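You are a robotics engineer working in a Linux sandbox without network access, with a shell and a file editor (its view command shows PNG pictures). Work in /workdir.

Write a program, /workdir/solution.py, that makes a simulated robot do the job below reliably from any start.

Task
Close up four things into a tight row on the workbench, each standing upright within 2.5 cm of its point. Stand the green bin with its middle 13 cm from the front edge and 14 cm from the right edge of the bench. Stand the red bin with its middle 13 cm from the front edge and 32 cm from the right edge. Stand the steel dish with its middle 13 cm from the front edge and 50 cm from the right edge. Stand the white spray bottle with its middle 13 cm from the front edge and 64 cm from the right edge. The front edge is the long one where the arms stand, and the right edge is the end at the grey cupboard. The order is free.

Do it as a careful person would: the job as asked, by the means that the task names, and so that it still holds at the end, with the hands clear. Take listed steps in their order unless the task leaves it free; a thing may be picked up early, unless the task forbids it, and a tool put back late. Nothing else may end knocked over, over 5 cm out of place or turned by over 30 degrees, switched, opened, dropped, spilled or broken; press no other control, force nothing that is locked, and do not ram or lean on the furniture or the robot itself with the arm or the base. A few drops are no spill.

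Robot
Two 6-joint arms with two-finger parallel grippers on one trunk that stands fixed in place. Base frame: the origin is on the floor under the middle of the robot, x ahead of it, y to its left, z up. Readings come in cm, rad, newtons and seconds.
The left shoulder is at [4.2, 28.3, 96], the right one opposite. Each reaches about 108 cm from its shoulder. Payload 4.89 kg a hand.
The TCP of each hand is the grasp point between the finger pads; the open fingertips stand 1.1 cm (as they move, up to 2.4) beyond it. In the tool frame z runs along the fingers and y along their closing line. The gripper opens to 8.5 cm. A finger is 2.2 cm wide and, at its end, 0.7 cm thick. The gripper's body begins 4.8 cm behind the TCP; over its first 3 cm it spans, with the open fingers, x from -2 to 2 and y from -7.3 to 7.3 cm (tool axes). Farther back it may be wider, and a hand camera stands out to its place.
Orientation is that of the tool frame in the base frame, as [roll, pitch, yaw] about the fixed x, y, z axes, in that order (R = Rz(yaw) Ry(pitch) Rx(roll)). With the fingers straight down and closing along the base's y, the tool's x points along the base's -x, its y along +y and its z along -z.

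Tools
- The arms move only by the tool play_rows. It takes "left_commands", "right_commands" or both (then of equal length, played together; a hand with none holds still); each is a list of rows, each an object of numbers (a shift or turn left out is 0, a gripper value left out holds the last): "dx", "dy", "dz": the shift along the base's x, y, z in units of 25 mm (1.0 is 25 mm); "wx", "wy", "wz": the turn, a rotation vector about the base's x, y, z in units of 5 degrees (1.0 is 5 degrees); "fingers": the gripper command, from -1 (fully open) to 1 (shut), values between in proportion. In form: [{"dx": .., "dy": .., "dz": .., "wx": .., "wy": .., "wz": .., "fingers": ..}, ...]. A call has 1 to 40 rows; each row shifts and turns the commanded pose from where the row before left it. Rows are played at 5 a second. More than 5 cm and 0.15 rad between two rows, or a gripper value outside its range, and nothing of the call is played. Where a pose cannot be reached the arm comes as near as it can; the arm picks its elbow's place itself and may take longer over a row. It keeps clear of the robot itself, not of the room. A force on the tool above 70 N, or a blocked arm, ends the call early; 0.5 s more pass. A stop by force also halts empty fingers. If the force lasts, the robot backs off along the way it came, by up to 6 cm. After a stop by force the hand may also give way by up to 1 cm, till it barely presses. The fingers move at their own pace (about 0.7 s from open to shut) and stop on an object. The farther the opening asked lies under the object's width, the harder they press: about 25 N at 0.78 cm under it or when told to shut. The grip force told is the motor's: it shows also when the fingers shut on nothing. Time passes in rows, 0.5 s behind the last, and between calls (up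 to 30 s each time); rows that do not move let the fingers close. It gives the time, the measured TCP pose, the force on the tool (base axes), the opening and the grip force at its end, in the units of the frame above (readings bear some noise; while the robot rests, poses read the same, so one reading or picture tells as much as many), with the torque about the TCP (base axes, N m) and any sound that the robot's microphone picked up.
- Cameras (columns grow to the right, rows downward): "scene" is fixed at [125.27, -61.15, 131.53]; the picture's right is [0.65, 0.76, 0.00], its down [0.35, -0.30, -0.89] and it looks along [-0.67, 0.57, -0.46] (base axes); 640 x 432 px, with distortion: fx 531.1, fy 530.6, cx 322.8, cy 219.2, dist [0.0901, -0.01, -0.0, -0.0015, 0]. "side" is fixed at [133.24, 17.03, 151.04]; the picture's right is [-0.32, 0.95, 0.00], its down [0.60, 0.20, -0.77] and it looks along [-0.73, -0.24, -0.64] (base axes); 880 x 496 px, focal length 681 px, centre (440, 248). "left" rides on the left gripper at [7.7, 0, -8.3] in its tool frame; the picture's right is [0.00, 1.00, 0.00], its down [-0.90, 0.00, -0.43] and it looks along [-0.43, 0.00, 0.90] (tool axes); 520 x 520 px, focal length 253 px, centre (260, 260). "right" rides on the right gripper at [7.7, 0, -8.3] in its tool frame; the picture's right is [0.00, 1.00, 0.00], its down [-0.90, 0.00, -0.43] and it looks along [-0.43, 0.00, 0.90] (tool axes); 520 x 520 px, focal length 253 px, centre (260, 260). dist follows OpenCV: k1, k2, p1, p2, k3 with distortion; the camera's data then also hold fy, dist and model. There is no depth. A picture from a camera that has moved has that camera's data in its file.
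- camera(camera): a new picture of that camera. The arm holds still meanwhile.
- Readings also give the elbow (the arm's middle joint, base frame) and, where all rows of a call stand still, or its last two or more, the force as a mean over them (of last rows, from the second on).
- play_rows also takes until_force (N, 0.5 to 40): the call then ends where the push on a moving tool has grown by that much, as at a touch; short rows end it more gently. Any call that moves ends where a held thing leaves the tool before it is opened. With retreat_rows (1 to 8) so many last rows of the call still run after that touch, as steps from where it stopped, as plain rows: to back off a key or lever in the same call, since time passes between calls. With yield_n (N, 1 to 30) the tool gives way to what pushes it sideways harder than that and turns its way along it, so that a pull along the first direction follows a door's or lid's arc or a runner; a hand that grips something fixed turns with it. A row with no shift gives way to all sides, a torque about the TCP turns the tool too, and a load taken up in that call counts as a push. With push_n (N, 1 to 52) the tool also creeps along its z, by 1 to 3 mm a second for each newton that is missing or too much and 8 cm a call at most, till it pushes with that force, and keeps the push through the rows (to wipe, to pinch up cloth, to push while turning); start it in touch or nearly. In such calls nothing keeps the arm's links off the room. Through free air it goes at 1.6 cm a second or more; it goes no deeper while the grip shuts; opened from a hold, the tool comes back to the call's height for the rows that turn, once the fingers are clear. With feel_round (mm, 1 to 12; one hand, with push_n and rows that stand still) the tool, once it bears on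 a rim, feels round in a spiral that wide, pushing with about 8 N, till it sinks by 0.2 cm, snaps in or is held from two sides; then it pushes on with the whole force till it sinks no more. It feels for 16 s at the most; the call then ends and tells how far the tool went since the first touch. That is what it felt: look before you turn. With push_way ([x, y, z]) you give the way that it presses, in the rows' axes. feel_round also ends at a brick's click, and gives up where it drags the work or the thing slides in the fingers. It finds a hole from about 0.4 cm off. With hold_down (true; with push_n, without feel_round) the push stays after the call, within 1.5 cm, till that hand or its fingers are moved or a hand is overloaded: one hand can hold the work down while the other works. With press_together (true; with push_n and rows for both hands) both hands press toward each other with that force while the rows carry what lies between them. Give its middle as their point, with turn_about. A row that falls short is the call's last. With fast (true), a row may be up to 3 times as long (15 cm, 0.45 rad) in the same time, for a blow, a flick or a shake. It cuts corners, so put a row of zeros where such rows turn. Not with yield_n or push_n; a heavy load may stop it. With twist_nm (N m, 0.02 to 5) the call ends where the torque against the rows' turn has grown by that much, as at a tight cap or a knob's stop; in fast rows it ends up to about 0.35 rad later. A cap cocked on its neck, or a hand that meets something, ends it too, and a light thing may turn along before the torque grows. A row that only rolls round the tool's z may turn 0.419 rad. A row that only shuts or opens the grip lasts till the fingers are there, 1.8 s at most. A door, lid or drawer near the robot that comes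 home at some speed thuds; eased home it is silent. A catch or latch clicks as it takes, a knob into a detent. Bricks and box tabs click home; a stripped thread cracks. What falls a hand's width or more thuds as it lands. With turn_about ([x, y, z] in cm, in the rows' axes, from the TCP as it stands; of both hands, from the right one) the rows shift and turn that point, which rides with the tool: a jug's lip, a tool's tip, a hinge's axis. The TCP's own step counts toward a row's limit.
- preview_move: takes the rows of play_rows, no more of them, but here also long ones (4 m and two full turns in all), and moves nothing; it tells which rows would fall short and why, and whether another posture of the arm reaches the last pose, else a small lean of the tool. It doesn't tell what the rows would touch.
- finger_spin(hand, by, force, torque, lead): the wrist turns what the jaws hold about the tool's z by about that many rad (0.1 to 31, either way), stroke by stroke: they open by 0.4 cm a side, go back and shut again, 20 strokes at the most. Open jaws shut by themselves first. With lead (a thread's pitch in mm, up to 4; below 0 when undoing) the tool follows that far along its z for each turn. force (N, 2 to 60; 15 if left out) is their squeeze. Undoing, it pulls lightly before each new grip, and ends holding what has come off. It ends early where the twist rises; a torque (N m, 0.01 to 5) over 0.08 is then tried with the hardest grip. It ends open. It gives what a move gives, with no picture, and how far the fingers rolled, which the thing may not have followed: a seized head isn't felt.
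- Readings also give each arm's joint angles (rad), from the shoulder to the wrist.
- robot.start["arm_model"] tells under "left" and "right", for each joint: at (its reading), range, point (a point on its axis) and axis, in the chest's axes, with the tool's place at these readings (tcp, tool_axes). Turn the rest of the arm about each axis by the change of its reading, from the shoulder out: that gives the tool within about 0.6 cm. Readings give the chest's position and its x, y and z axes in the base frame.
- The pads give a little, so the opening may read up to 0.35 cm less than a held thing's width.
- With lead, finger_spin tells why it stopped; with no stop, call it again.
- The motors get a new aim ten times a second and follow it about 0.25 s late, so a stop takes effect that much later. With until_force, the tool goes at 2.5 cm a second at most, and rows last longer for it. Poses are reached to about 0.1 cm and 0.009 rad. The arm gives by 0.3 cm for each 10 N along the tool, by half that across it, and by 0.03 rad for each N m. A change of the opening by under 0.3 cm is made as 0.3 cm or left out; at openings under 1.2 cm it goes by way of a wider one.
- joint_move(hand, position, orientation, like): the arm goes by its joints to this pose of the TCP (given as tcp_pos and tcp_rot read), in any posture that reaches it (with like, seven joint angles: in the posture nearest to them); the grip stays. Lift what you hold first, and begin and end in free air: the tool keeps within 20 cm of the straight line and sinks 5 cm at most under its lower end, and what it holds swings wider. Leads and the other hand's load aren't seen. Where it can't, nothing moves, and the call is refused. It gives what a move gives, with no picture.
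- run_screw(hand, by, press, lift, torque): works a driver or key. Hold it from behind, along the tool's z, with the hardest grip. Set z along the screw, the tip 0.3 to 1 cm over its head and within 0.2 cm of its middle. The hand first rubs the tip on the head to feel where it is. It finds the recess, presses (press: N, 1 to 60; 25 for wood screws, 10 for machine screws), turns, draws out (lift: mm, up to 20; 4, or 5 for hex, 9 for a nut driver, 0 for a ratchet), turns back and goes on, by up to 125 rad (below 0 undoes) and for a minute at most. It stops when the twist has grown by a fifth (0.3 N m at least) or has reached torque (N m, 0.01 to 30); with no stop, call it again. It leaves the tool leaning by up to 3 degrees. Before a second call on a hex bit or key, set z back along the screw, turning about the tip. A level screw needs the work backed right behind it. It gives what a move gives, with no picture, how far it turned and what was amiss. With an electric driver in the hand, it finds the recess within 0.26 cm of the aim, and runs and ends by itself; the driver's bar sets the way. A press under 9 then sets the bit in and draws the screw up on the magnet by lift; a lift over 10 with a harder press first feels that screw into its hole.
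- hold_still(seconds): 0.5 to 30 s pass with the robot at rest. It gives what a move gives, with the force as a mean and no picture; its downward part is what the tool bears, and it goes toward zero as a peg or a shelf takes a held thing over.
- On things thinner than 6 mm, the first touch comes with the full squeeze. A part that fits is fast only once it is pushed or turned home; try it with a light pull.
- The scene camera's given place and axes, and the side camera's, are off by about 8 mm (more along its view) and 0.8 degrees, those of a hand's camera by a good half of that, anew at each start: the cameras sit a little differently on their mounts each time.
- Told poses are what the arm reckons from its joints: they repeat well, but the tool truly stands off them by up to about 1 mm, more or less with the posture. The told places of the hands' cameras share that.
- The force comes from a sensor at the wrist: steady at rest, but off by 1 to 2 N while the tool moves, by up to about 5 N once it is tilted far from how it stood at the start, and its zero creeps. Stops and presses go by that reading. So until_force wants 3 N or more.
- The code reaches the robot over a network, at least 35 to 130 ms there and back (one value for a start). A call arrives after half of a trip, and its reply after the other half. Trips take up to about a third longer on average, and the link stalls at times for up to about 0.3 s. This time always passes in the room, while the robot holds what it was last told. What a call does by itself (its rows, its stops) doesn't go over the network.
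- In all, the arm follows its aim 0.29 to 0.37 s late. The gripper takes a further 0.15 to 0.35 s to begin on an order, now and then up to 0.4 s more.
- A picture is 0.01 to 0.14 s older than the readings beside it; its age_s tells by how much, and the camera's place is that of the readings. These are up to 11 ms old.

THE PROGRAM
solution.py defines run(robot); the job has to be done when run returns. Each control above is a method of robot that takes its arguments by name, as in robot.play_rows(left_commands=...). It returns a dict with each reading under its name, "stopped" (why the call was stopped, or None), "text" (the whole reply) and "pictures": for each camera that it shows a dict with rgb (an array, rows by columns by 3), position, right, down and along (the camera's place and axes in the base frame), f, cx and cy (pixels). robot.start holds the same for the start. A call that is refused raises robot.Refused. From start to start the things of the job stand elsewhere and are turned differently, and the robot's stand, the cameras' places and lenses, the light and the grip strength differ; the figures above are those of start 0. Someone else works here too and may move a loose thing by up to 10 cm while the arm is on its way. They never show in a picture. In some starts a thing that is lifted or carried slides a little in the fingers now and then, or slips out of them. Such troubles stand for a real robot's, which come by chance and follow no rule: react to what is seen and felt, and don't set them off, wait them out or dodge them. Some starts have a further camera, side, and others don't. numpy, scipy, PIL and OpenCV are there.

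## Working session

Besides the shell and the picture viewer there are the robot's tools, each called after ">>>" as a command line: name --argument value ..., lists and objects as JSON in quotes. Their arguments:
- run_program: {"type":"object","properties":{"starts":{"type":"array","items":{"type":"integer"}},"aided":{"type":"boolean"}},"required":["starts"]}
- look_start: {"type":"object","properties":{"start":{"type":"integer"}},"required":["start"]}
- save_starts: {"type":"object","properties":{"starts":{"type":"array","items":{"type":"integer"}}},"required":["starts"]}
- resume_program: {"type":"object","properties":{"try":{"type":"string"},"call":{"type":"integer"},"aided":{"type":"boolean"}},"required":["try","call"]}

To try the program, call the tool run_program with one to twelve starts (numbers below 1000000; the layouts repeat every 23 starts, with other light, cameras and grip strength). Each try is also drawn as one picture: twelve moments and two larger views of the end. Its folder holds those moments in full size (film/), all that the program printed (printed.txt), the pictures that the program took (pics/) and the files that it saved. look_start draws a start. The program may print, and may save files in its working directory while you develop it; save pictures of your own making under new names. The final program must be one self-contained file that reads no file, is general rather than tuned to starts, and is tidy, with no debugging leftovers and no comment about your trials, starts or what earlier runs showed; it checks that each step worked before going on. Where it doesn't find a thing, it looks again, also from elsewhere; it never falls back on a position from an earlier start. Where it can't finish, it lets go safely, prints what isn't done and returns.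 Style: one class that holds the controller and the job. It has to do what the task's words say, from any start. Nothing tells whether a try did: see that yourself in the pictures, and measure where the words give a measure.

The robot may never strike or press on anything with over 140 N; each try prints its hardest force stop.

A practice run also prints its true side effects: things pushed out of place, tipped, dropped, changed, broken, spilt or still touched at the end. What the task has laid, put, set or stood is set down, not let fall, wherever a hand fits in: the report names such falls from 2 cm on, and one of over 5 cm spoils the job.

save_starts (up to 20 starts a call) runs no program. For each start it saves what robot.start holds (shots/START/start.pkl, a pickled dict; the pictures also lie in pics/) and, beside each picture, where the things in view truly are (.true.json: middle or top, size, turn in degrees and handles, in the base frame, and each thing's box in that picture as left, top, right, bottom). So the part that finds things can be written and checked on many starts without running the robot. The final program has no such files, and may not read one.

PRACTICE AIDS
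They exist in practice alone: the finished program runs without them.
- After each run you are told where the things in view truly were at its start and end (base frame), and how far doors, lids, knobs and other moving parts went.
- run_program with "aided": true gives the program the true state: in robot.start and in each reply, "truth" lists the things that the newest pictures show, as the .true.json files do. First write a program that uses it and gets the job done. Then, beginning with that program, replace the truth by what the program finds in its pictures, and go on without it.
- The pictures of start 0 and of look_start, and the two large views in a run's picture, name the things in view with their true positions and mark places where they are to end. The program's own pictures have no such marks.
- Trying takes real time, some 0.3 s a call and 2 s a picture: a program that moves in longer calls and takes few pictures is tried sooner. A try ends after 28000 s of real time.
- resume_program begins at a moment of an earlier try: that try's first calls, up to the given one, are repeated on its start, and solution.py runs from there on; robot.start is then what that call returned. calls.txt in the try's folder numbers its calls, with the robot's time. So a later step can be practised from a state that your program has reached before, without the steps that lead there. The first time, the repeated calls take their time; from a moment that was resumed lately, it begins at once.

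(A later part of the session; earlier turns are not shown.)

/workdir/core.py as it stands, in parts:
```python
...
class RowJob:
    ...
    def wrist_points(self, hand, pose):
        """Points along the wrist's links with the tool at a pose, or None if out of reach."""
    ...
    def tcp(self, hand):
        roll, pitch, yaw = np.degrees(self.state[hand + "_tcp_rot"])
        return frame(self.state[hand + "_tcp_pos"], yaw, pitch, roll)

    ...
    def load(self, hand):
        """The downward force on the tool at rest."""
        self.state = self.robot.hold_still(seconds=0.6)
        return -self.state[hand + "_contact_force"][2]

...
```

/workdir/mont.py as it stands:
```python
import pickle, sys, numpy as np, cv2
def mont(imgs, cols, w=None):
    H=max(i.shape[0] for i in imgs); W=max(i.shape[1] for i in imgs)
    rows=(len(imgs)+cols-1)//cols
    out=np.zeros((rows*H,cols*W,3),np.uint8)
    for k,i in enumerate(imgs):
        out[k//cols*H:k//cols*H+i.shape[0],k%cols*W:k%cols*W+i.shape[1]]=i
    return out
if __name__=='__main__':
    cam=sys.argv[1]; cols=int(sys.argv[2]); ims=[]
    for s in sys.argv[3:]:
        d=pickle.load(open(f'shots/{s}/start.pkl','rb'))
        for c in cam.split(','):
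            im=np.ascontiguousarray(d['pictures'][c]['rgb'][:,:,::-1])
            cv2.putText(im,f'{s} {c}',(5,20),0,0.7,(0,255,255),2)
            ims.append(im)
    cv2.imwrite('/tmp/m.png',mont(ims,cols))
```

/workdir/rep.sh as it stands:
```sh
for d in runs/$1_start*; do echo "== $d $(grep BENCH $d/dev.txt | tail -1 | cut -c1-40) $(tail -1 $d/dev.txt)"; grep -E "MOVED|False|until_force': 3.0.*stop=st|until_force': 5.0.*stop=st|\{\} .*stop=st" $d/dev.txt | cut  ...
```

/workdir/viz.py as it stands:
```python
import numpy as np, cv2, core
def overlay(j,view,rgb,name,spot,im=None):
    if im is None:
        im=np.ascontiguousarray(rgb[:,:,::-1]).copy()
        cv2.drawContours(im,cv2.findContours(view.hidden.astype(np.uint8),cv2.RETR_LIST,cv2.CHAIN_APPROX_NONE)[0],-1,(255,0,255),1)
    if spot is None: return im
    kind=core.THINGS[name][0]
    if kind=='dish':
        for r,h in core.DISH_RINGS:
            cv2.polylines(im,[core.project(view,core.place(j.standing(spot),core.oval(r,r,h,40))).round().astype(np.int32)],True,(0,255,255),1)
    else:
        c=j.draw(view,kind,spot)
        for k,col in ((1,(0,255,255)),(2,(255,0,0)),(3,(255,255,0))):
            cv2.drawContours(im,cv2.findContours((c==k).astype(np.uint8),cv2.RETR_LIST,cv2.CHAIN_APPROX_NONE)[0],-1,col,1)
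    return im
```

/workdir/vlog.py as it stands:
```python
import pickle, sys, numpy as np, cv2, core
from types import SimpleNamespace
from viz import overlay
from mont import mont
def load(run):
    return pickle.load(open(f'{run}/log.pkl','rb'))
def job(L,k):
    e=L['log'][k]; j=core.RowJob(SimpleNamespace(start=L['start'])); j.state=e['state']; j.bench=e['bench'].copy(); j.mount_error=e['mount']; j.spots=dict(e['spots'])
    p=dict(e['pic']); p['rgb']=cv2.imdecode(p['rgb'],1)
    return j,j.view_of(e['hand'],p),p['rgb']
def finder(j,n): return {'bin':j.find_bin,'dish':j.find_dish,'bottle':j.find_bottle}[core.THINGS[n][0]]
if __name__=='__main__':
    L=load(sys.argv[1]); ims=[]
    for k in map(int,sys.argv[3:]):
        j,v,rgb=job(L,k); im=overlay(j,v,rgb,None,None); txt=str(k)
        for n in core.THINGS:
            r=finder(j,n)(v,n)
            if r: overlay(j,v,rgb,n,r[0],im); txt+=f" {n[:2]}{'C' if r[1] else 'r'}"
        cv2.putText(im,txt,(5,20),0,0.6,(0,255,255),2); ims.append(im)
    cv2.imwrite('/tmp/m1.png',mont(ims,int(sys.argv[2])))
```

>>> run_program --starts '[2,6,10,11,12,13,14,15,16,17,18,19]'

```text
start 2: the program ran to its end; ended at 255 s after 121 calls; force stops 0; side effects: none; picture: runs/010_start2/film.png
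truly, at the start (base frame, cm): green parts bin middle [70.2, -16.9, 84.2], turned -90.0 degrees; workbench middle [95.8, 94.2, 39.0], turned -90.0 degrees; red parts bin middle [73.0, 1.0, 84.2], turned -90.0 degrees; steel parts dish middle [69.7, 24.9, 80.1], turned -6.0 degrees; cleaner spray middle [65.0, 64.2, 91.5], turned 0.0 degrees; cleaner spray trigger middle [61.3, 64.2, 100.5], turned to -0.0 degrees (shut 0.0, open 20.0); test key middle [93.0, -28.5, 83.5], slid to -0.0 (shut 0.0, open 0.4); tester power switch middle [92.0, -33.0, 83.8], slid to 0.0 (shut 0.0, open 1.8)
truly, at the end (base frame, cm): green parts bin middle [72.8, -36.9, 84.3], turned -90.0 degrees; workbench middle [95.8, 94.2, 39.0], turned -90.0 degrees; red parts bin middle [72.8, -18.9, 84.3], turned -90.0 degrees; steel parts dish middle [73.0, -0.9, 80.1], turned -4.0 degrees; cleaner spray middle [72.8, 12.8, 91.5], turned 0.0 degrees; cleaner spray trigger middle [69.1, 12.8, 100.5], turned to -0.0 degrees (shut 0.0, open 20.0)
truly, parts that move: cleaner spray trigger turns from 0 (shut) to 20 (open) degrees: -0 at the start, -0 to -0 on the way, -0 at the end; test key slides from 0 (shut) to 4 (open) mm: -0 at the start, -0 to -0 on the way, -0 at the end; tester power switch slides from 0 (shut) to 18 (open) mm: 0 at the start, 0 to 0 on the way, 0 at the end; probe arm turns from -3 (shut) to 100 (open) degrees: 100 at the start, 100 to 100 on the way, 100 at the end; counting scale tare button slides from 0 (shut) to 2 (open) mm: -0 at the start, -0 to -0 on the way, -0 at the end
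done: the green bin stands 0.3 cm from its point
done: the red bin stands 0.5 cm from its point
done: the steel dish stands 0.3 cm from its point
done: the spray bottle stands 0.2 cm from its point

start 6: the program ran to its end; ended at 305 s after 152 calls; force stops 0; side effects: none; picture: runs/010_start6/film.png
truly, at the start (base frame, cm): green parts bin middle [72.1, -27.2, 84.2], turned -90.0 degrees; workbench middle [95.8, 94.3, 39.0], turned -90.0 degrees; red parts bin middle [73.3, -0.6, 84.2], turned -90.0 degrees; steel parts dish middle [79.3, 25.4, 80.1], turned 93.0 degrees; cleaner spray middle [72.5, 59.4, 91.5], turned 0.0 degrees; cleaner spray trigger middle [68.9, 59.4, 100.5], turned to -0.0 degrees (shut 0.0, open 20.0); thermostat middle [88.5, 14.1, 78.9], turned 2.0 degrees
truly, at the end (base frame, cm): green parts bin middle [73.2, -37.4, 84.3], turned -90.0 degrees; workbench middle [95.8, 94.3, 39.0], turned -90.0 degrees; red parts bin middle [73.1, -19.5, 84.3], turned -90.0 degrees; steel parts dish middle [72.8, -1.5, 80.1], turned 92.0 degrees; cleaner spray middle [72.8, 12.5, 91.5], turned 0.0 degrees; cleaner spray trigger middle [69.2, 12.5, 100.5], turned to -0.0 degrees (shut 0.0, open 20.0)
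truly, parts that move: cleaner spray trigger turns from 0 (shut) to 20 (open) degrees: -0 at the start, -0 to -0 on the way, -0 at the end; tester power switch slides from 0 (shut) to 18 (open) mm: 0 at the start, 0 to 0 on the way, 0 at the end; test key slides from 0 (shut) to 4 (open) mm: -0 at the start, -0 to -0 on the way, -0 at the end; probe arm turns from -3 (shut) to 100 (open) degrees: 100 at the start, 100 to 100 on the way, 100 at the end; counting scale tare button slides from 0 (shut) to 2 (open) mm: -0 at the start, -0 to -0 on the way, -0 at the end
done: the green bin stands 0.4 cm from its point
done: the red bin stands 0.8 cm from its point
done: the steel dish stands 0.4 cm from its point
done: the spray bottle stands 0.1 cm from its point

start 10: the program ran to its end; ended at 261 s after 125 calls; force stops 0; side effects: none; picture: runs/010_start10/film.png
truly, at the start (base frame, cm): green parts bin middle [69.7, -35.4, 84.2], turned -90.0 degrees; workbench middle [90.8, 89.2, 39.0], turned -90.0 degrees; red parts bin middle [63.4, -2.0, 84.2], turned -90.0 degrees; steel parts dish middle [70.3, 14.4, 80.1], turned 89.0 degrees; cleaner spray middle [76.6, 52.8, 91.5], turned 0.0 degrees; cleaner spray trigger middle [72.9, 52.8, 100.5], turned to -0.0 degrees (shut 0.0, open 20.0); test key middle [88.0, -33.5, 83.5], slid to -0.0 (shut 0.0, open 0.4); tester power switch middle [87.0, -38.0, 83.8], slid to 0.0 (shut 0.0, open 1.8); lead wire middle [82.9, 32.4, 78.2]; probe arm middle [96.3, -27.5, 91.1], turned to 100.0 degrees (shut -3.0, open 100.0); lead wire middle [85.9, 35.7, 78.2]
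truly, at the end (base frame, cm): green parts bin middle [68.1, -42.1, 84.3], turned -90.0 degrees; workbench middle [90.8, 89.2, 39.0], turned -90.0 degrees; red parts bin middle [68.1, -24.1, 84.3], turned -90.0 degrees; steel parts dish middle [67.7, -6.0, 80.1], turned 103.0 degrees; cleaner spray middle [67.6, 7.5, 91.5], turned 0.0 degrees; counting scale tare button middle [61.4, 67.5, 79.9], slid to -0.0 (shut 0.0, open 0.2)
truly, parts that move: cleaner spray trigger turns from 0 (shut) to 20 (open) degrees: -0 at the start, -0 to -0 on the way, -0 at the end; test key slides from 0 (shut) to 4 (open) mm: -0 at the start, -0 to -0 on the way, -0 at the end; tester power switch slides from 0 (shut) to 18 (open) mm: 0 at the start, 0 to 0 on the way, 0 at the end; probe arm turns from -3 (shut) to 100 (open) degrees: 100 at the start, 100 to 100 on the way, 100 at the end; counting scale tare button slides from 0 (shut) to 2 (open) mm: -0 at the start, -0 to -0 on the way, -0 at the end
done: the green bin stands 0.2 cm from its point
done: the red bin stands 0.1 cm from its point
done: the steel dish stands 0.3 cm from its point
done: the spray bottle stands 0.3 cm from its point

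start 11: the program ran to its end; ended at 303 s after 159 calls; force stops 0; side effects: none; picture: runs/010_start11/film.png
truly, at the start (base frame, cm): green parts bin middle [69.6, -18.8, 84.2], turned -90.0 degrees; workbench middle [90.8, 94.2, 39.0], turned -90.0 degrees; red parts bin middle [65.3, 3.8, 84.2], turned -90.0 degrees; steel parts dish middle [72.3, 21.8, 80.1], turned -97.0 degrees; cleaner spray middle [62.8, 49.2, 91.5], turned 0.0 degrees; cleaner spray trigger middle [59.1, 49.2, 100.5], turned to -0.0 degrees (shut 0.0, open 20.0); tester power switch middle [87.0, -33.0, 83.8], slid to 0.0 (shut 0.0, open 1.8); test key middle [88.0, -28.5, 83.5], slid to -0.0 (shut 0.0, open 0.4); probe arm middle [96.3, -22.5, 91.1], turned to 100.0 degrees (shut -3.0, open 100.0); marker pen middle [88.0, -45.0, 78.9], turned 0.0 degrees
truly, at the end (base frame, cm): green parts bin middle [68.2, -37.4, 84.3], turned -90.0 degrees; workbench middle [90.8, 94.2, 39.0], turned -90.0 degrees; red parts bin middle [68.1, -19.4, 84.3], turned -90.0 degrees; steel parts dish middle [68.2, -1.0, 80.1], turned -94.0 degrees; cleaner spray middle [68.0, 12.6, 91.5], turned 0.0 degrees; cleaner spray trigger middle [64.3, 12.6, 100.5], turned to -0.0 degrees (shut 0.0, open 20.0)
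truly, parts that move: cleaner spray trigger turns from 0 (shut) to 20 (open) degrees: -0 at the start, -0 to -0 on the way, -0 at the end; tester power switch slides from 0 (shut) to 18 (open) mm: 0 at the start, 0 to 0 on the way, 0 at the end; test key slides from 0 (shut) to 4 (open) mm: -0 at the start, -0 to -0 on the way, -0 at the end; probe arm turns from -3 (shut) to 100 (open) degrees: 100 at the start, 100 to 100 on the way, 100 at the end; counting scale tare button slides from 0 (shut) to 2 (open) mm: -0 at the start, -0 to -0 on the way, -0 at the end
done: the green bin stands 0.2 cm from its point
done: the red bin stands 0.3 cm from its point
done: the steel dish stands 0.3 cm from its point
done: the spray bottle stands 0.1 cm from its point

start 12: the program ran to its end; ended at 230 s after 111 calls; force stops 0; side effects: none; picture: runs/010_start12/film.png
truly, at the start (base frame, cm): green parts bin middle [70.6, -16.6, 84.2], turned -90.0 degrees; workbench middle [95.8, 94.2, 39.0], turned -90.0 degrees; red parts bin middle [72.0, 6.3, 84.2], turned -90.0 degrees; steel parts dish middle [68.6, 26.1, 80.1], turned -172.0 degrees; cleaner spray middle [70.1, 41.0, 91.5], turned 0.0 degrees; cleaner spray trigger middle [66.4, 41.0, 100.5], turned to -0.0 degrees (shut 0.0, open 20.0); lead wire middle [87.9, 37.4, 78.2]; lead wire middle [90.9, 40.7, 78.2]; lead wire middle [94.5, 36.7, 78.2]; thermostat middle [88.5, 14.1, 78.9], turned 2.0 degrees; thermostat middle [92.3, 17.4, 78.9], turned 7.0 degrees; lead wire middle [98.2, 41.9, 78.2]
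truly, at the end (base frame, cm): green parts bin middle [73.2, -37.7, 84.3], turned -90.0 degrees; workbench middle [95.8, 94.2, 39.0], turned -90.0 degrees; red parts bin middle [73.1, -19.7, 84.3], turned -90.0 degrees; steel parts dish middle [72.9, -1.7, 80.1], turned -172.0 degrees; cleaner spray middle [72.8, 12.3, 91.5], turned 0.0 degrees; cleaner spray trigger middle [69.1, 12.3, 100.5], turned to -0.0 degrees (shut 0.0, open 20.0)
truly, parts that move: cleaner spray trigger turns from 0 (shut) to 20 (open) degrees: -0 at the start, -0 to -0 on the way, -0 at the end; tester power switch slides from 0 (shut) to 18 (open) mm: 0 at the start, 0 to 0 on the way, 0 at the end; test key slides from 0 (shut) to 4 (open) mm: -0 at the start, -0 to -0 on the way, -0 at the end; probe arm turns from -3 (shut) to 100 (open) degrees: 100 at the start, 100 to 100 on the way, 100 at the end; counting scale tare button slides from 0 (shut) to 2 (open) mm: -0 at the start, -0 to -0 on the way, -0 at the end
done: the green bin stands 0.3 cm from its point
done: the red bin stands 0.2 cm from its point
done: the steel dish stands 0.5 cm from its point
done: the spray bottle stands 0.1 cm from its point

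start 13: the program ran to its end; ended at 275 s after 139 calls; force stops 0; side effects: none; picture: runs/010_start13/film.png
truly, at the start (base frame, cm): green parts bin middle [63.3, -36.3, 84.2], turned -90.0 degrees; workbench middle [90.8, 84.2, 39.0], turned -90.0 degrees; red parts bin middle [65.9, -16.7, 84.2], turned -90.0 degrees; steel parts dish middle [70.7, 19.9, 80.1], turned 89.0 degrees; cleaner spray middle [62.5, 35.9, 91.5], turned 0.0 degrees; tester power switch middle [87.0, -43.0, 83.8], slid to 0.0 (shut 0.0, open 1.8); cleaner spray trigger middle [58.8, 35.9, 100.5], turned to -0.0 degrees (shut 0.0, open 20.0); test key middle [88.0, -38.5, 83.5], slid to -0.0 (shut 0.0, open 0.4); marker pen middle [88.0, -55.0, 78.9], turned 0.0 degrees; probe arm middle [96.3, -32.5, 91.1], turned to 100.0 degrees (shut -3.0, open 100.0)
truly, at the end (base frame, cm): green parts bin middle [67.9, -46.5, 84.3], turned -90.0 degrees; workbench middle [90.8, 84.2, 39.0], turned -90.0 degrees; red parts bin middle [68.0, -28.5, 84.3], turned -90.0 degrees; steel parts dish middle [67.3, -10.7, 80.1], turned 60.0 degrees; cleaner spray middle [67.1, 3.2, 91.5], turned 1.0 degrees; counting scale tare button middle [61.4, 62.5, 79.9], slid to -0.0 (shut 0.0, open 0.2)
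truly, parts that move: tester power switch slides from 0 (shut) to 18 (open) mm: 0 at the start, 0 to 0 on the way, 0 at the end; cleaner spray trigger turns from 0 (shut) to 20 (open) degrees: -0 at the start, -0 to -0 on the way, -0 at the end; test key slides from 0 (shut) to 4 (open) mm: -0 at the start, -0 to -0 on the way, -0 at the end; probe arm turns from -3 (shut) to 100 (open) degrees: 100 at the start, 100 to 100 on the way, 100 at the end; counting scale tare button slides from 0 (shut) to 2 (open) mm: -0 at the start, -0 to -0 on the way, -0 at the end; top second small parts cabinet drawer slides from 0 (shut) to 125 (open) mm: 0 at the start, 0 to 0 on the way, 0 at the end; top third small parts cabinet drawer slides from 0 (shut) to 125 (open) mm: 0 at the start, 0 to 0 on the way, 0 at the end; second second small parts cabinet drawer slides from 0 (shut) to 125 (open) mm: 0 at the start, 0 to 0 on the way, 0 at the end
done: the green bin stands 0.5 cm from its point
done: the red bin stands 0.5 cm from its point
done: the steel dish stands 0.8 cm from its point
done: the spray bottle stands 0.4 cm from its point

start 14: the program ran to its end; ended at 221 s after 104 calls; force stops 0; side effects: none; picture: runs/010_start14/film.png
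truly, at the start (base frame, cm): green parts bin middle [80.9, -39.4, 84.2], turned -90.0 degrees; workbench middle [100.8, 84.2, 39.0], turned -90.0 degrees; red parts bin middle [78.8, -13.8, 84.2], turned -90.0 degrees; steel parts dish middle [77.4, 12.3, 80.1], turned 174.0 degrees; cleaner spray middle [73.0, 32.4, 91.5], turned 0.0 degrees; cleaner spray trigger middle [69.3, 32.4, 100.5], turned to -0.0 degrees (shut 0.0, open 20.0)
truly, at the end (base frame, cm): green parts bin middle [78.0, -47.3, 84.3], turned -90.0 degrees; workbench middle [100.8, 84.2, 39.0], turned -90.0 degrees; red parts bin middle [78.1, -29.4, 84.3], turned -90.0 degrees; steel parts dish middle [77.9, -11.4, 80.1], turned 176.0 degrees; cleaner spray middle [78.2, 2.6, 91.5], turned 0.0 degrees
truly, parts that move: cleaner spray trigger turns from 0 (shut) to 20 (open) degrees: -0 at the start, -0 to -0 on the way, -0 at the end; tester power switch slides from 0 (shut) to 18 (open) mm: 0 at the start, 0 to 0 on the way, 0 at the end; test key slides from 0 (shut) to 4 (open) mm: -0 at the start, -0 to -0 on the way, -0 at the end; probe arm turns from -3 (shut) to 100 (open) degrees: 100 at the start, 100 to 100 on the way, 100 at the end; top third small parts cabinet drawer slides from 0 (shut) to 125 (open) mm: 0 at the start, 0 to 0 on the way, 0 at the end; top second small parts cabinet drawer slides from 0 (shut) to 125 (open) mm: 0 at the start, 0 to 0 on the way, 0 at the end; counting scale tare button slides from 0 (shut) to 2 (open) mm: -0 at the start, -0 to -0 on the way, -0 at the end
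done: the green bin stands 0.2 cm from its point
done: the red bin stands 0.2 cm from its point
done: the steel dish stands 0.7 cm from its point
done: the spray bottle stands 0.5 cm from its point

start 15: the program ran to its end; ended at 238 s after 105 calls; force stops 0; side effects: none; picture: runs/010_start15/film.png
truly, at the start (base frame, cm): green parts bin middle [74.4, -12.5, 84.2], turned -90.0 degrees; workbench middle [95.8, 89.2, 39.0], turned -90.0 degrees; red parts bin middle [68.8, 4.1, 84.2], turned -90.0 degrees; steel parts dish middle [73.0, 21.0, 80.1], turned -90.0 degrees; cleaner spray middle [81.5, 49.0, 91.5], turned 0.0 degrees; cleaner spray trigger middle [77.8, 49.0, 100.5], turned to -0.0 degrees (shut 0.0, open 20.0); lead wire middle [87.9, 32.4, 78.2]; lead wire middle [90.9, 35.7, 78.2]; lead wire middle [94.5, 31.7, 78.2]; tester power switch middle [92.0, -38.0, 83.8], slid to 0.0 (shut 0.0, open 1.8); test key middle [93.0, -33.5, 83.5], slid to -0.0 (shut 0.0, open 0.4); lead wire middle [98.2, 36.9, 78.2]; thermostat middle [88.5, 9.1, 78.9], turned 2.0 degrees; thermostat middle [92.3, 12.4, 78.9], turned 7.0 degrees; probe arm middle [101.3, -27.5, 91.1], turned to 100.0 degrees (shut -3.0, open 100.0); counting scale tare button middle [66.4, 67.5, 79.9], slid to -0.0 (shut 0.0, open 0.2)
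truly, at the end (base frame, cm): green parts bin middle [73.1, -42.3, 84.3], turned -90.0 degrees; workbench middle [95.8, 89.2, 39.0], turned -90.0 degrees; red parts bin middle [73.2, -24.3, 84.3], turned -90.0 degrees; steel parts dish middle [73.1, -6.2, 80.1], turned -88.0 degrees; cleaner spray middle [72.6, 7.4, 91.5], turned 0.0 degrees; counting scale tare button middle [66.4, 67.5, 79.9], slid to -0.0 (shut 0.0, open 0.2)
truly, parts that move: cleaner spray trigger turns from 0 (shut) to 20 (open) degrees: -0 at the start, -0 to -0 on the way, -0 at the end; tester power switch slides from 0 (shut) to 18 (open) mm: 0 at the start, 0 to 0 on the way, 0 at the end; test key slides from 0 (shut) to 4 (open) mm: -0 at the start, -0 to -0 on the way, -0 at the end; probe arm turns from -3 (shut) to 100 (open) degrees: 100 at the start, 100 to 100 on the way, 100 at the end; counting scale tare button slides from 0 (shut) to 2 (open) mm: -0 at the start, -0 to -0 on the way, -0 at the end
done: the green bin stands 0.0 cm from its point
done: the red bin stands 0.1 cm from its point
done: the steel dish stands 0.5 cm from its point
done: the spray bottle stands 0.3 cm from its point

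start 16: the program ran to its end; ended at 226 s after 115 calls; force stops 0; side effects: none; picture: runs/010_start16/film.png
truly, at the start (base frame, cm): green parts bin middle [76.9, -40.6, 84.2], turned -90.0 degrees; workbench middle [95.8, 84.2, 39.0], turned -90.0 degrees; red parts bin middle [78.0, -20.9, 84.2], turned -90.0 degrees; steel parts dish middle [71.6, 16.0, 80.1], turned -4.0 degrees; cleaner spray middle [76.1, 33.1, 91.5], turned 0.0 degrees; cleaner spray trigger middle [72.4, 33.1, 100.5], turned to -0.0 degrees (shut 0.0, open 20.0); tester power switch middle [92.0, -43.0, 83.8], slid to 0.0 (shut 0.0, open 1.8); test key middle [93.0, -38.5, 83.5], slid to -0.0 (shut 0.0, open 0.4)
truly, at the end (base frame, cm): green parts bin middle [73.2, -47.0, 84.3], turned -90.0 degrees; workbench middle [95.8, 84.2, 39.0], turned -90.0 degrees; red parts bin middle [73.1, -29.0, 84.3], turned -90.0 degrees; steel parts dish middle [73.0, -10.9, 80.1], turned -6.0 degrees; cleaner spray middle [73.0, 3.0, 91.5], turned 0.0 degrees; counting scale tare button middle [66.4, 62.5, 79.9], slid to -0.0 (shut 0.0, open 0.2)
truly, parts that move: cleaner spray trigger turns from 0 (shut) to 20 (open) degrees: -0 at the start, -0 to -0 on the way, -0 at the end; tester power switch slides from 0 (shut) to 18 (open) mm: 0 at the start, 0 to 0 on the way, 0 at the end; test key slides from 0 (shut) to 4 (open) mm: -0 at the start, -0 to -0 on the way, -0 at the end; counting scale tare button slides from 0 (shut) to 2 (open) mm: -0 at the start, -0 to -0 on the way, -0 at the end; probe arm turns from -3 (shut) to 100 (open) degrees: 100 at the start, 100 to 100 on the way, 100 at the end; top third small parts cabinet drawer slides from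 0 (shut) to 125 (open) mm: 0 at the start, 0 to 0 on the way, 0 at the end; top second small parts cabinet drawer slides from 0 (shut) to 125 (open) mm: 0 at the start, 0 to 0 on the way, 0 at the end; top right small parts cabinet drawer slides from 0 (shut) to 125 (open) mm: 0 at the start, 0 to 0 on the way, 0 at the end
done: the green bin stands 0.3 cm from its point
done: the red bin stands 0.7 cm from its point
done: the steel dish stands 0.1 cm from its point
done: the spray bottle stands 0.2 cm from its point

start 17: the program ran to its end; ended at 222 s after 105 calls; force stops 0; side effects: none; picture: runs/010_start17/film.png
truly, at the start (base frame, cm): green parts bin middle [68.6, -31.0, 84.2], turned -90.0 degrees; workbench middle [90.8, 89.2, 39.0], turned -90.0 degrees; red parts bin middle [68.4, -13.1, 84.2], turned -90.0 degrees; steel parts dish middle [67.5, 15.7, 80.1], turned -95.0 degrees; cleaner spray middle [59.1, 35.1, 91.5], turned 0.0 degrees; cleaner spray trigger middle [55.4, 35.1, 100.5], turned to -0.0 degrees (shut 0.0, open 20.0); tester power switch middle [87.0, -38.0, 83.8], slid to 0.0 (shut 0.0, open 1.8); test key middle [88.0, -33.5, 83.5], slid to -0.0 (shut 0.0, open 0.4)
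truly, at the end (base frame, cm): green parts bin middle [68.0, -42.1, 84.3], turned -90.0 degrees; workbench middle [90.8, 89.2, 39.0], turned -90.0 degrees; red parts bin middle [68.0, -24.1, 84.3], turned -90.0 degrees; steel parts dish middle [67.6, -6.3, 80.1], turned -94.0 degrees; cleaner spray middle [68.0, 7.7, 91.5], turned 0.0 degrees; counting scale tare button middle [61.4, 67.5, 79.9], slid to -0.0 (shut 0.0, open 0.2)
truly, parts that move: cleaner spray trigger turns from 0 (shut) to 20 (open) degrees: -0 at the start, -0 to -0 on the way, -0 at the end; tester power switch slides from 0 (shut) to 18 (open) mm: 0 at the start, 0 to 0 on the way, 0 at the end; test key slides from 0 (shut) to 4 (open) mm: -0 at the start, -0 to -0 on the way, -0 at the end; counting scale tare button slides from 0 (shut) to 2 (open) mm: -0 at the start, -0 to -0 on the way, -0 at the end; probe arm turns from -3 (shut) to 100 (open) degrees: 100 at the start, 100 to 100 on the way, 100 at the end
done: the green bin stands 0.4 cm from its point
done: the red bin stands 0.4 cm from its point
done: the steel dish stands 0.6 cm from its point
done: the spray bottle stands 0.1 cm from its point

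start 18: the program ran to its end; ended at 228 s after 113 calls; force stops 0; side effects: none; picture: runs/010_start18/film.png
truly, at the start (base frame, cm): green parts bin middle [71.6, -34.1, 84.2], turned -90.0 degrees; workbench middle [90.8, 84.2, 39.0], turned -90.0 degrees; red parts bin middle [65.6, -10.6, 84.2], turned -90.0 degrees; steel parts dish middle [72.3, 20.1, 80.1], turned 6.0 degrees; cleaner spray middle [74.7, 52.9, 91.5], turned 0.0 degrees; cleaner spray trigger middle [71.0, 52.9, 100.5], turned to -0.0 degrees (shut 0.0, open 20.0)
truly, at the end (base frame, cm): green parts bin middle [68.0, -47.3, 84.3], turned -90.0 degrees; workbench middle [90.8, 84.2, 39.0], turned -90.0 degrees; red parts bin middle [68.1, -29.3, 84.3], turned -90.0 degrees; steel parts dish middle [68.0, -11.3, 80.1], turned 7.0 degrees; cleaner spray middle [67.7, 2.7, 91.5], turned 0.0 degrees
truly, parts that move: cleaner spray trigger turns from 0 (shut) to 20 (open) degrees: -0 at the start, -0 to -0 on the way, -0 at the end; counting scale tare button slides from 0 (shut) to 2 (open) mm: -0 at the start, -0 to -0 on the way, -0 at the end; tester power switch slides from 0 (shut) to 18 (open) mm: 0 at the start, 0 to 0 on the way, 0 at the end; probe arm turns from -3 (shut) to 100 (open) degrees: 100 at the start, 100 to 100 on the way, 100 at the end; test key slides from 0 (shut) to 4 (open) mm: -0 at the start, -0 to -0 on the way, -0 at the end; top second small parts cabinet drawer slides from 0 (shut) to 125 (open) mm: 0 at the start, 0 to 0 on the way, 0 at the end; top third small parts cabinet drawer slides from 0 (shut) to 125 (open) mm: 0 at the start, 0 to 0 on the way, 0 at the end; top left small parts cabinet drawer slides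 from 0 (shut) to 125 (open) mm: 0 at the start, 0 to 0 on the way, 0 at the end
done: the green bin stands 0.4 cm from its point
done: the red bin stands 0.1 cm from its point
done: the steel dish stands 0.5 cm from its point
done: the spray bottle stands 0.1 cm from its point

start 19: the program ran to its end; ended at 293 s after 139 calls; force stops 0; side effects: none; picture: runs/010_start19/film.png
truly, at the start (base frame, cm): green parts bin middle [70.6, -39.5, 84.2], turned -90.0 degrees; workbench middle [95.8, 84.2, 39.0], turned -90.0 degrees; red parts bin middle [68.7, -8.0, 84.2], turned -90.0 degrees; steel parts dish middle [76.5, 16.2, 80.1], turned -3.0 degrees; cleaner spray middle [69.1, 37.3, 91.5], turned 0.0 degrees; cleaner spray trigger middle [65.4, 37.3, 100.5], turned to -0.0 degrees (shut 0.0, open 20.0); tester power switch middle [92.0, -43.0, 83.8], slid to 0.0 (shut 0.0, open 1.8); test key middle [93.0, -38.5, 83.5], slid to -0.0 (shut 0.0, open 0.4)
truly, at the end (base frame, cm): green parts bin middle [73.0, -47.3, 84.3], turned -90.0 degrees; workbench middle [95.8, 84.2, 39.0], turned -90.0 degrees; red parts bin middle [73.0, -29.4, 84.3], turned -91.0 degrees; steel parts dish middle [73.3, -11.2, 80.1], turned -2.0 degrees; cleaner spray middle [72.9, 2.7, 91.5], turned 0.0 degrees; counting scale tare button middle [66.4, 62.5, 79.9], slid to -0.0 (shut 0.0, open 0.2)
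truly, parts that move: cleaner spray trigger turns from 0 (shut) to 20 (open) degrees: -0 at the start, -0 to -0 on the way, -0 at the end; tester power switch slides from 0 (shut) to 18 (open) mm: 0 at the start, 0 to 0 on the way, 0 at the end; test key slides from 0 (shut) to 4 (open) mm: -0 at the start, -0 to -0 on the way, -0 at the end; counting scale tare button slides from 0 (shut) to 2 (open) mm: -0 at the start, -0 to -0 on the way, -0 at the end; probe arm turns from -3 (shut) to 100 (open) degrees: 100 at the start, 100 to 100 on the way, 100 at the end; top right small parts cabinet drawer slides from 0 (shut) to 125 (open) mm: 0 at the start, 0 to 0 on the way, 0 at the end; second right small parts cabinet drawer slides from 0 (shut) to 125 (open) mm: 0 at the start, 0 to 0 on the way, 0 at the end; top third small parts cabinet drawer slides from 0 (shut) to 125 (open) mm: 0 at the start, 0 to 0 on the way, 0 at the end
done: the green bin stands 0.1 cm from its point
done: the red bin stands 0.3 cm from its point
done: the steel dish stands 0.5 cm from its point
done: the spray bottle stands 0.2 cm from its point
```

```bash
cd /workdir && sh rep.sh 010
```

```text
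== runs/010_start10 BENCH [ 54.9  -56.19  77.74] 0.07 {'left cpu 17.477546694
  t=134.5 left rows=19 {'until_force': 3.0} pos=[67.88, 4.43, 83.66] F=[0.0, 0.2, -0.3] T=[0.01, 0.02, 0.01] w=0.71 g=0.0 stop=stopped in row 17 (left hand): the force on the tool changed by
CARRY steel dish False
== runs/010_start11 BENCH [ 55.12 -51.28  77.84] 0.1 {'left' cpu 21.326841136
  t=49.1 right rows=17 {'until_force': 3.0} pos=[68.43, -30.08, 90.05] F=[0.4, -0.6, 0.1] T=[0.02, 0.04, 0.0] w=0.67 g=0.3 stop=stopped in row 8 (right hand): the force on the tool changed b
CARRY green bin False
  t=200.3 left rows=31 {'until_force': 3.0} pos=[62.79, 46.99, 104.63] F=[-0.9, -1.5, -3.6] T=[-0.17, -0.04, -0.03] w=2.4 g=23.0 stop=stopped in row 3 (left hand): the force on the tool chan
CARRY spray bottle False
  t=227.1 left rows=30 {'until_force': 3.0} pos=[62.52, 45.35, 104.63] F=[0.2, -1.1, -5.7] T=[-0.04, 0.1, 0.0] w=2.4 g=22.4 stop=stopped in row 3 (left hand): the force on the tool changed b
CARRY spray bottle False
== runs/010_start12 BENCH [ 59.86 -51.62  77.74] -0.16 {'lef cpu 17.168138918
view 11 check green bin: False [ 2.7 -5.  -1. ] 
MOVED green bin [ 70.5 -17.   -0.1] [ 74.5 -24.5  -0.1]
== runs/010_start13 BENCH [ 54.78 -60.54  77.01] 0.23 {'left cpu 23.778686155
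MOVED spray bottle [ 70.4  17.9 -62. ] [62.  36.3 -1.7]
== runs/010_start14 BENCH [ 64.94 -61.35  77.78] -0.03 {'lef cpu 15.767839203
== runs/010_start15 BENCH [ 60.18 -56.23  77.79] 0.13 {'left cpu 15.611096476
== runs/010_start16 BENCH [ 60.18 -61.05  77.54] 0.18 {'left cpu 18.070654511
view 15 check red bin: False [-5.   3.4 -0.6] 
MOVED red bin [ 78.  -21.3  -0. ] [ 72.4 -18.2   0. ]
== runs/010_start17 BENCH [ 54.8  -56.06  77.59] -0.19 {'lef cpu 15.568748873
== runs/010_start18 BENCH [ 55.26 -61.35  77.7 ] 0.21 {'left cpu 17.454337689
view 12 check green bin: False [-1.9 -5.   0.4] 
MOVED green bin [ 71.7 -34.3   0.2] [ 68.8 -42.8   0.1]
== runs/010_start19 BENCH [ 60.16 -61.27  77.84] -0.14 {'lef cpu 24.353134154
  t=112.1 left rows=8 {'until_force': 5.0} pos=[77.56, 24.3, 87.19] F=[0.0, 0.3, -0.1] T=[-0.04, -0.04, -0.01] w=4.52 g=0.1 stop=stopped in row 5 (left hand): the arm was blocked (forearm on
  t=127.9 left rows=8 {'until_force': 5.0} pos=[77.57, 24.14, 87.13] F=[0.1, 0.6, -0.4] T=[-0.12, -0.02, -0.03] w=4.52 g=0.0 stop=stopped in row 6 (left hand): the arm was blocked (forearm o
== runs/010_start2 BENCH [ 59.74 -51.    77.83] -0.01 {'lef cpu 18.12485538
view 24 check spray bottle: False None [6408.0, 0.93, 1.0, 1064.0, 0.52, 23.0, 0.0]
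view 27 check spray bottle: False None [15952.0, 0.59, 1.0, 3796.0, 0.99, 36.0, 0.0]
== runs/010_start6 BENCH [ 59.74 -51.42  78.1 ] -0.1 {'left cpu 21.964858137
  t=181.8 left rows=35 {'until_force': 3.0} pos=[72.54, 51.77, 105.03] F=[1.3, -0.9, 1.4] T=[0.01, 0.15, 0.0] w=2.52 g=0.4 stop=stopped in row 7 (left hand): the force on the tool changed by
CARRY spray bottle False
  t=210.9 left rows=30 {'until_force': 3.0} pos=[72.57, 47.13, 105.07] F=[0.1, -2.2, 0.7] T=[0.2, 0.02, 0.01] w=2.52 g=0.3 stop=stopped in row 5 (left hand): the force on the tool changed by
CARRY spray bottle False
view 33 check spray bottle: False None [13552.0, 0.6, 1.0, 3739.0, 0.9, 86.0, 0.1]
```

```bash
cd /workdir && grep -B3 -A3 "blocked" runs/010_start19/dev.txt | cut -c1-420; grep PLAN runs/010_start19/dev.txt; echo; grep -E "view|PLAN|BENCH|MOVED" runs/010_start13/dev.txt | cut -c1-200 | head -40; echo; awk '/PLAN spray/{f=1} f' runs/010_start11/dev.txt | cut -c1-170 | head -36
```

```text
PLAN steel dish left score=2.7 open=4.5 at [77.  23.3 82.2] rpy [-20.   0.  -0.] -> [73.3 -4.  82.2] end [ 73.3 -11.3  -0.1]
  t=105.4 left rows=1 {} pos=[78.84, 16.15, 113.55] F=[-0.1, 0.2, 0.8] T=[-0.04, -0.02, -0.01] w=4.52 g=0.1 stop=None []
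view 18 check steel dish: True [-0.5  0.2  0. ] (0.49, 0.46)
  t=112.1 left rows=8 {'until_force': 5.0} pos=[77.56, 24.3, 87.19] F=[0.0, 0.3, -0.1] T=[-0.04, -0.04, -0.01] w=4.52 g=0.1 stop=stopped in row 5 (left hand): the arm was blocked (forearm on something outside); the commanded pose is now the measured one []
  t=118.7 left rows=1 {} pos=[78.69, 15.95, 113.6] F=[0.1, 0.1, 0.2] T=[-0.02, 0.01, -0.01] w=8.53 g=0.1 stop=None []
view 19 left t=118.7: steel [77. 16.  0.]
PLAN steel dish left score=2.5 open=4.5 at [77.  23.3 82.2] rpy [-20.   0.  -0.] -> [73.3 -4.  82.2] end [ 73.3 -11.3  -0.1]
  t=121.2 left rows=1 {} pos=[78.69, 15.94, 113.6] F=[0.0, -0.1, 0.2] T=[0.01, 0.0, -0.01] w=4.52 g=0.1 stop=None []
view 20 check steel dish: True [-0.6  0.2  0. ] (0.5, 0.46)
  t=127.9 left rows=8 {'until_force': 5.0} pos=[77.57, 24.14, 87.13] F=[0.1, 0.6, -0.4] T=[-0.12, -0.02, -0.03] w=4.52 g=0.0 stop=stopped in row 6 (left hand): the arm was blocked (forearm on something outside); the commanded pose is now the measured one []
  t=134.4 left rows=1 {} pos=[78.81, 15.96, 113.5] F=[0.0, 0.3, 0.7] T=[-0.05, 0.01, 0.0] w=8.53 g=0.0 stop=None []
view 21 left t=134.4: steel [76.9 16.1  0. ]
PLAN steel dish right score=2.4 open=4.5 at [70.6 19.7 82.2] rpy [-20.   0.  60.] -> [67.  -7.6 82.2] end [ 73.3 -11.3  59.9]
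PLAN green bin right score=2.8 open=4.5 at [ 71.1 -32.4  88.5] rpy [-2.  0. -0.] -> [ 73.5 -40.   88.5] end [ 73.2 -47.3  -0.1]
PLAN red bin right score=2.7 open=4.5 at [69.2 -0.9 88.5] rpy [-2.  0. -0.] -> [ 73.6 -22.   88.5] end [ 73.2 -29.3  -0.1]
PLAN steel dish left score=2.7 open=4.5 at [77.  23.3 82.2] rpy [-20.   0.  -0.] -> [73.3 -4.  82.2] end [ 73.3 -11.3  -0.1]
PLAN steel dish left score=2.5 open=4.5 at [77.  23.3 82.2] rpy [-20.   0.  -0.] -> [73.3 -4.  82.2] end [ 73.3 -11.3  -0.1]
PLAN steel dish right score=2.4 open=4.5 at [70.6 19.7 82.2] rpy [-20.   0.  60.] -> [67.  -7.6 82.2] end [ 73.3 -11.3  59.9]
PLAN spray bottle left score=2.7 open=7.0 at [ 69.4  37.3 103.2] rpy [ 0.  0. -1.] -> [ 73.3   2.7 103.2] end [73.3  2.7 -0.1]

BENCH [ 67.39 -60.82  77.01] 0.86 {'left': [-0.35, 0.15, 0.35], 'right': [0.12, -0.27, -0.35]}
view 7 right t=15.4: 
view 8 right t=18.4: 
view 9 left t=26.1: steel [70.7 20.   0. ]; spray [ 70.4  17.9 -62. ]
view 10 left t=29.2: steel [70.4 19.8  0. ]
view 11 left t=32.1: 
view 12 right t=37.9: 
view 13 right t=40.9: steel [70.8 21.1  0. ]
view 14 left t=47.9: steel [71.  20.1  0. ]
view 15 left t=50.8: steel [70.5 19.9  0. ]
view 16 left t=53.9: 
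BENCH [ 54.78 -60.54  77.01] 0.23 {'left': [-0.35, 0.15, 0.35], 'right': [0.12, -0.27, -0.35]}
view 17 right t=59.0: green [ 62.9 -35.9  -0.1]; red b [ 66.1 -15.6   0.9]
view 18 right t=61.1: green [ 63.1 -35.9  -0. ]; red b [ 66.  -15.7   0.7]
PLAN green bin right score=2.9 open=4.5 at [ 63.4 -43.2  87.7] rpy [ 2.  0. -0.] -> [ 68.1 -53.8  87.7] end [ 67.7 -46.5   0.2]
view 19 check green bin: True [ 0.4 -0.2 -0.3] 
view 20 check green bin: True [ 0.2 -0.4 -0.6] 
view 21 right t=93.0: green [ 67.6 -46.1   0.4]
view 22 right t=96.6: green [ 67.6 -46.1   0. ]; red b [ 65.6 -16.4  -0.4]
PLAN red bin right score=2.8 open=4.5 at [66.  -9.1 87.7] rpy [-2.  0. -0.] -> [ 67.9 -21.2  87.7] end [ 67.7 -28.5   0.2]
view 23 check red bin: True [-0.1 -0.3  0. ] 
view 24 check red bin: True [-0.  -0.2  0.9] 
view 25 right t=128.7: green [ 67.5 -46.1  -0.4]; red b [ 67.8 -28.1   0.3]
view 26 right t=131.6: green [ 67.5 -46.1   0.3]
view 27 right t=134.6: green [ 67.4 -46.1  -0.4]; red b [ 67.7 -28.2   0.2]
view 28 left t=142.0: steel [70.8 20.   0. ]
view 29 left t=144.3: steel [70.9 20.2  0. ]
view 30 left t=147.6: steel [71.1 20.   0. ]
MOVED spray bottle [ 70.4  17.9 -62. ] [62.  36.3 -1.7]
view 31 left t=150.3: steel [70.8 19.6  0. ]; spray [62.  36.3 -1.7]
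view 32 right t=158.0: steel [70.7 20.2  0. ]
PLAN steel dish right score=2.3 open=4.5 at [64.4 16.6 81.4] rpy [ 20.   0. -60.] -> [ 60.3 -10.5  81.4] end [ 67.6 -10.5 -89.8]
view 33 check steel dish: True [ 0.6 -0.1  0. ] (0.4, 0.22)
view 34 check steel dish: True [ 0.7 -0.1  0. ] (0.3, 0.24)
view 35 right t=200.2: red b [ 67.7 -28.1   0.2]; steel [67.4 -9.9  0. ]
view 36 left t=206.8: spray [62.9 36.2 -0.5]
PLAN spray bottle left score=2.8 open=7.0 at [ 62.9  36.2 102.4] rpy [ 0.  0. -1.] -> [ 67.5   3.5 102.4] end [67.5  3.5  0.2]
view 37 check spray bottle: True [-0.3 -0.4 -0.1] [6146.0, 0.97, 1.0, 1026.0, 0.99, 0.0, 0.0]
view 38 check spray bottle: True [-0.1 -0.3  0.9] [14976.0, 0.67, 0.9, 3167.0, 0.99, 0.0, 0.0]
view 39 left t=245.6: red b [ 67.3 -28.8   0.2]; steel [ 67.2 -11.1   0. ]; spray [67.5  3.5  0.3]

PLAN spray bottle left score=2.8 open=7.0 at [ 62.8  49.2 103.2] rpy [0. 0. 0.] -> [ 68.   12.7 103.2] end [68.  12.7  0.1]
  t=186.3 left rows=1 {} pos=[58.74, 42.46, 113.6] F=[-0.6, -0.1, 0.4] T=[0.02, -0.08, 0.0] w=7.01 g=0.1 stop=None []
view 27 check spray bottle: True [-0.1 -0.1 -0.4] [5891.0, 0.97, 1.0, 906.0, 0.92, 28.0, 0.0]
  t=192.6 left rows=9 {'until_force': 5.0} pos=[62.82, 49.21, 103.26] F=[-0.4, 0.0, 0.7] T=[0.0, -0.01, -0.01] w=7.01 g=0.0 stop=None []
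view 28 check spray bottle: True [-0.1 -0.1 -1.6] [13769.0, 0.7, 1.0, 2866.0, 0.98, 44.0, 0.05]
  load -0.5 [0.01, -0.01, -0.01]
  t=195.7 left rows=1 {} pos=[62.82, 49.21, 103.27] F=[-0.4, -0.5, 0.6] T=[0.0, 0.04, -0.05] w=2.4 g=22.9 stop=None []
  t=197.2 left rows=4 {} pos=[62.81, 49.18, 104.61] F=[0.3, 0.0, -3.5] T=[0.04, 0.01, -0.03] w=2.4 g=22.6 stop=None []
  load 3.6 [0.05, 0.02, -0.02]
  t=200.3 left rows=31 {'until_force': 3.0} pos=[62.79, 46.99, 104.63] F=[-0.9, -1.5, -3.6] T=[-0.17, -0.04, -0.03] w=2.4 g=23.0 stop=stopped in row 3 (left hand): the fo
  t=201.6 left rows=7 {'until_force': 6.0} pos=[62.76, 46.96, 104.62] F=[-1.0, -1.1, -1.5] T=[-0.17, 0.08, -0.04] w=2.4 g=22.2 stop=stopped in row 4 (left hand): the forc
  t=203.3 left rows=1 {} pos=[62.77, 46.97, 104.65] F=[-0.3, 0.0, 0.3] T=[0.01, -0.03, 0.0] w=7.04 g=0.1 stop=None []
CARRY spray bottle False
  t=209.3 left rows=1 {} pos=[58.7, 39.9, 113.54] F=[-0.4, 0.1, -0.5] T=[0.01, -0.01, 0.0] w=8.51 g=0.1 stop=None []
view 29 left t=209.3: spray [62.5 46.8  1.2]
view 30 left t=211.2: spray [62.5 46.9  0.8]
PLAN spray bottle left score=2.6 open=7.0 at [ 62.5  46.9 103.2] rpy [0. 0. 1.] -> [ 68.   12.7 103.2] end [68.  12.7  0.1]
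  t=213.1 left rows=1 {} pos=[58.3, 39.84, 113.52] F=[0.1, -0.1, -0.4] T=[0.04, 0.03, -0.01] w=7.04 g=0.0 stop=None []
view 31 check spray bottle: True [-0.  -0.1 -0.6] [5889.0, 0.97, 1.0, 903.0, 0.89, 26.0, 0.0]
  t=219.3 left rows=9 {'until_force': 5.0} pos=[62.5, 46.8, 103.22] F=[-0.1, -0.6, 0.7] T=[0.09, 0.01, 0.01] w=7.04 g=0.0 stop=None []
view 32 check spray bottle: True [ 0.  -0.1 -1.5] [13908.0, 0.71, 1.0, 2916.0, 0.98, 49.0, 0.02]
  load -0.8 [0.11, 0.01, 0.01]
  t=222.8 left rows=1 {} pos=[62.5, 46.79, 103.22] F=[0.5, -0.5, 0.4] T=[0.05, 0.2, 0.0] w=2.4 g=22.5 stop=None []
  t=224.3 left rows=4 {} pos=[62.57, 46.86, 104.63] F=[0.1, -0.4, -4.1] T=[0.05, 0.06, -0.02] w=2.4 g=23.0 stop=None []
  load 3.9 [0.06, 0.1, -0.02]
  t=227.1 left rows=30 {'until_force': 3.0} pos=[62.52, 45.35, 104.63] F=[0.2, -1.1, -5.7] T=[-0.04, 0.1, 0.0] w=2.4 g=22.4 stop=stopped in row 3 (left hand): the force o
  t=228.4 left rows=7 {'until_force': 6.0} pos=[62.53, 45.32, 104.63] F=[-0.2, -1.1, -2.6] T=[-0.04, 0.03, -0.01] w=2.4 g=22.9 stop=stopped in row 4 (left hand): the forc
  t=229.9 left rows=1 {} pos=[62.56, 45.37, 104.64] F=[-0.3, -0.3, -0.4] T=[0.06, -0.03, 0.0] w=7.04 g=0.1 stop=None []
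CARRY spray bottle False
  t=235.7 left rows=1 {} pos=[58.25, 38.18, 113.57] F=[-0.1, 0.1, -0.3] T=[-0.02, 0.01, 0.0] w=8.51 g=0.1 stop=None []
view 33 left t=235.7: spray [62.2 45.2  0.7]
view 34 left t=237.6: spray [62.3 45.2  1.1]
PLAN spray bottle left score=2.6 open=7.0 at [ 62.3  45.2 103.2] rpy [-0. -8.  1.] -> [ 68.   12.7 103.2] end [68.  12.7  0.1]
  t=239.5 left rows=1 {} pos=[58.02, 38.13, 113.44] F=[0.1, 0.1, -0.7] T=[-0.01, 0.03, 0.0] w=7.04 g=0.1 stop=None []
view 35 check spray bottle: True [ 0.1 -0.1 -0.7] [6780.0, 0.95, 1.0, 1131.0, 0.88, 69.0, 0.29]
  t=245.6 left rows=9 {'until_force': 5.0} pos=[62.2, 45.11, 103.22] F=[-0.1, -0.3, 0.1] T=[0.04, -0.01, 0.03] w=7.04 g=0.0 stop=None []
```

```bash
cd /workdir && python3 - <<'EOF'
import vlog, numpy as np, core
from core import *
np.set_printoptions(precision=1, suppress=True, linewidth=150)
L=vlog.load('runs/010_start19'); m=L['start']['arm_model']['left']
for k,v in m.items(): print(k, np.round(np.array(v),2).tolist() if k!='note' else v)
j,v,rgb=vlog.job(L,18); print(j.arms['left']); st=L['log'][18]['state']; print({k:st[k] for k in st if k.startswith('left')})
print(j.spots); print(j.wrist_points('left', j.tcp('left')))
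EOF
grep -n " 11[0-3]\.[0-9] s" runs/010_start19/calls.txt; ls runs/010_start19/film
```

```text
at [0.15, -0.01, 0.0, 1.74, 1.73, 1.57, 0.15]
range [[-2.97, 2.97], [-1.66, 1.95], [0.0, 0.0], [0.03, 2.86], [-1.15, 4.76], [-2.97, 2.97], [-3.05, 3.05]]
point [[6.0, 42.0, 0.0], [3.99, 28.35, 0.0], [3.99, 28.35, 0.0], [5.35, 41.39, 42.5], [43.64, 35.74, 36.27], [41.79, 23.18, 36.27], [51.69, 21.72, 26.27]]
axis [[0.0, 0.0, -1.0], [0.15, 0.99, 0.0], [0.0, 0.0, 0.0], [0.15, 0.99, 0.0], [-0.15, -0.99, 0.0], [0.99, -0.15, 0.0], [-0.0, 0.0, 1.0]]
60:60 112.1 s play_rows
61:61 113.5 s play_rows
00_0s.png
01_19s.png
02_37s.png
03_49s.png
04_69s.png
05_99s.png
06_119s.png
07_147s.png
08_180s.png
09_202s.png
10_252s.png
11_293s.pngTraceback (most recent call last):
    return bound(*args, **kwds)
numpy._core._exceptions._UFuncOutputCastingError: Cannot cast ufunc 'multiply' output from dtype('float64') to dtype('bool') with casting rule 'same_kind'

During handling of the above exception, another exception occurred:

Traceback (most recent call last):
  File "<stdin>", line 5, in <module>
numpy._core._exceptions._UFuncOutputCastingError: Cannot cast ufunc 'multiply' output from dtype('float64') to dtype('bool') with casting rule 'same_kind'
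```

```bash
cd /workdir && python3 - <<'EOF'
import vlog, numpy as np, core
from core import *
np.set_printoptions(precision=1, suppress=True, linewidth=150)
L=vlog.load('runs/010_start19'); m=L['start']['arm_model']['left']
for k,v in list(m.items())[4:]: print(k, v)
j,v,rgb=vlog.job(L,18); print(j.arms['left']); st=L['log'][18]['state']; print({k:st[k] for k in st if k.startswith('left')})
print(j.spots); print(j.wrist_points('left', j.tcp('left')))
EOF
cat > solution.py <<'EOF'
def run(robot):
    print(robot.start['text'])
    for c in ('scene', 'side', 'right'):
        try: robot.camera(camera=c)
        except robot.Refused as e: print(e)
EOF
```

```text
slides [False, False, False, False, False, False, False]
tcp [51.69, 21.72, 12.07]
tool_axes [[-1.0, 0.0001, -0.0005], [0.0001, 1.0, 0.0], [0.0005, 0.0, -1.0]]
namespace(base=array([ 6., 42., 96.]), side=np.float64(1.0), offset=np.float64(13.396833), upper=np.float64(42.50367860744225), fore=np.float64(39.20282500933056), wrist=np.float64(10.002083999999996), hand=np.float64(24.204950000000004))
{'left_tcp_pos': [77.04, 25.09, 87.13], 'left_tcp_rot': [-2.793, 0.004, 3.14], 'left_contact_force': [-0.1, -0.1, 0.1], 'left_ft_torque': [0.02, -0.04, 0.03], 'left_gripper_width': 4.52, 'left_grasp_force': 0.1, 'left_joint angles': [-0.068, 0.663, 0.0, 1.424, 2.066, 1.223, -0.073], 'left_elbow': [32.21, 43.07, 129.51], "left joints allow a turn about the tool's z of": [2.967, -3.142]}
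{'green bin': array([ 73.1, -47.4,  -1. ]), 'red bin': array([ 73.1, -29.7,  -0.3]), 'spray bottle': array([ 88. , -69.6, 118.3]), 'steel dish': array([77., 16.,  0.])}
[[ 77.   33.4 109.9]
 [ 72.   33.  110. ]
 [ 67.   32.7 110.1]
 [ 67.   32.7 110.1]
 [ 66.8  35.9 110.1]
 [ 66.6  39.1 110.1]
 [ 66.3  42.3 110.1]
 [ 66.1  45.5 110.1]
 [ 65.9  48.6 110.1]]
```

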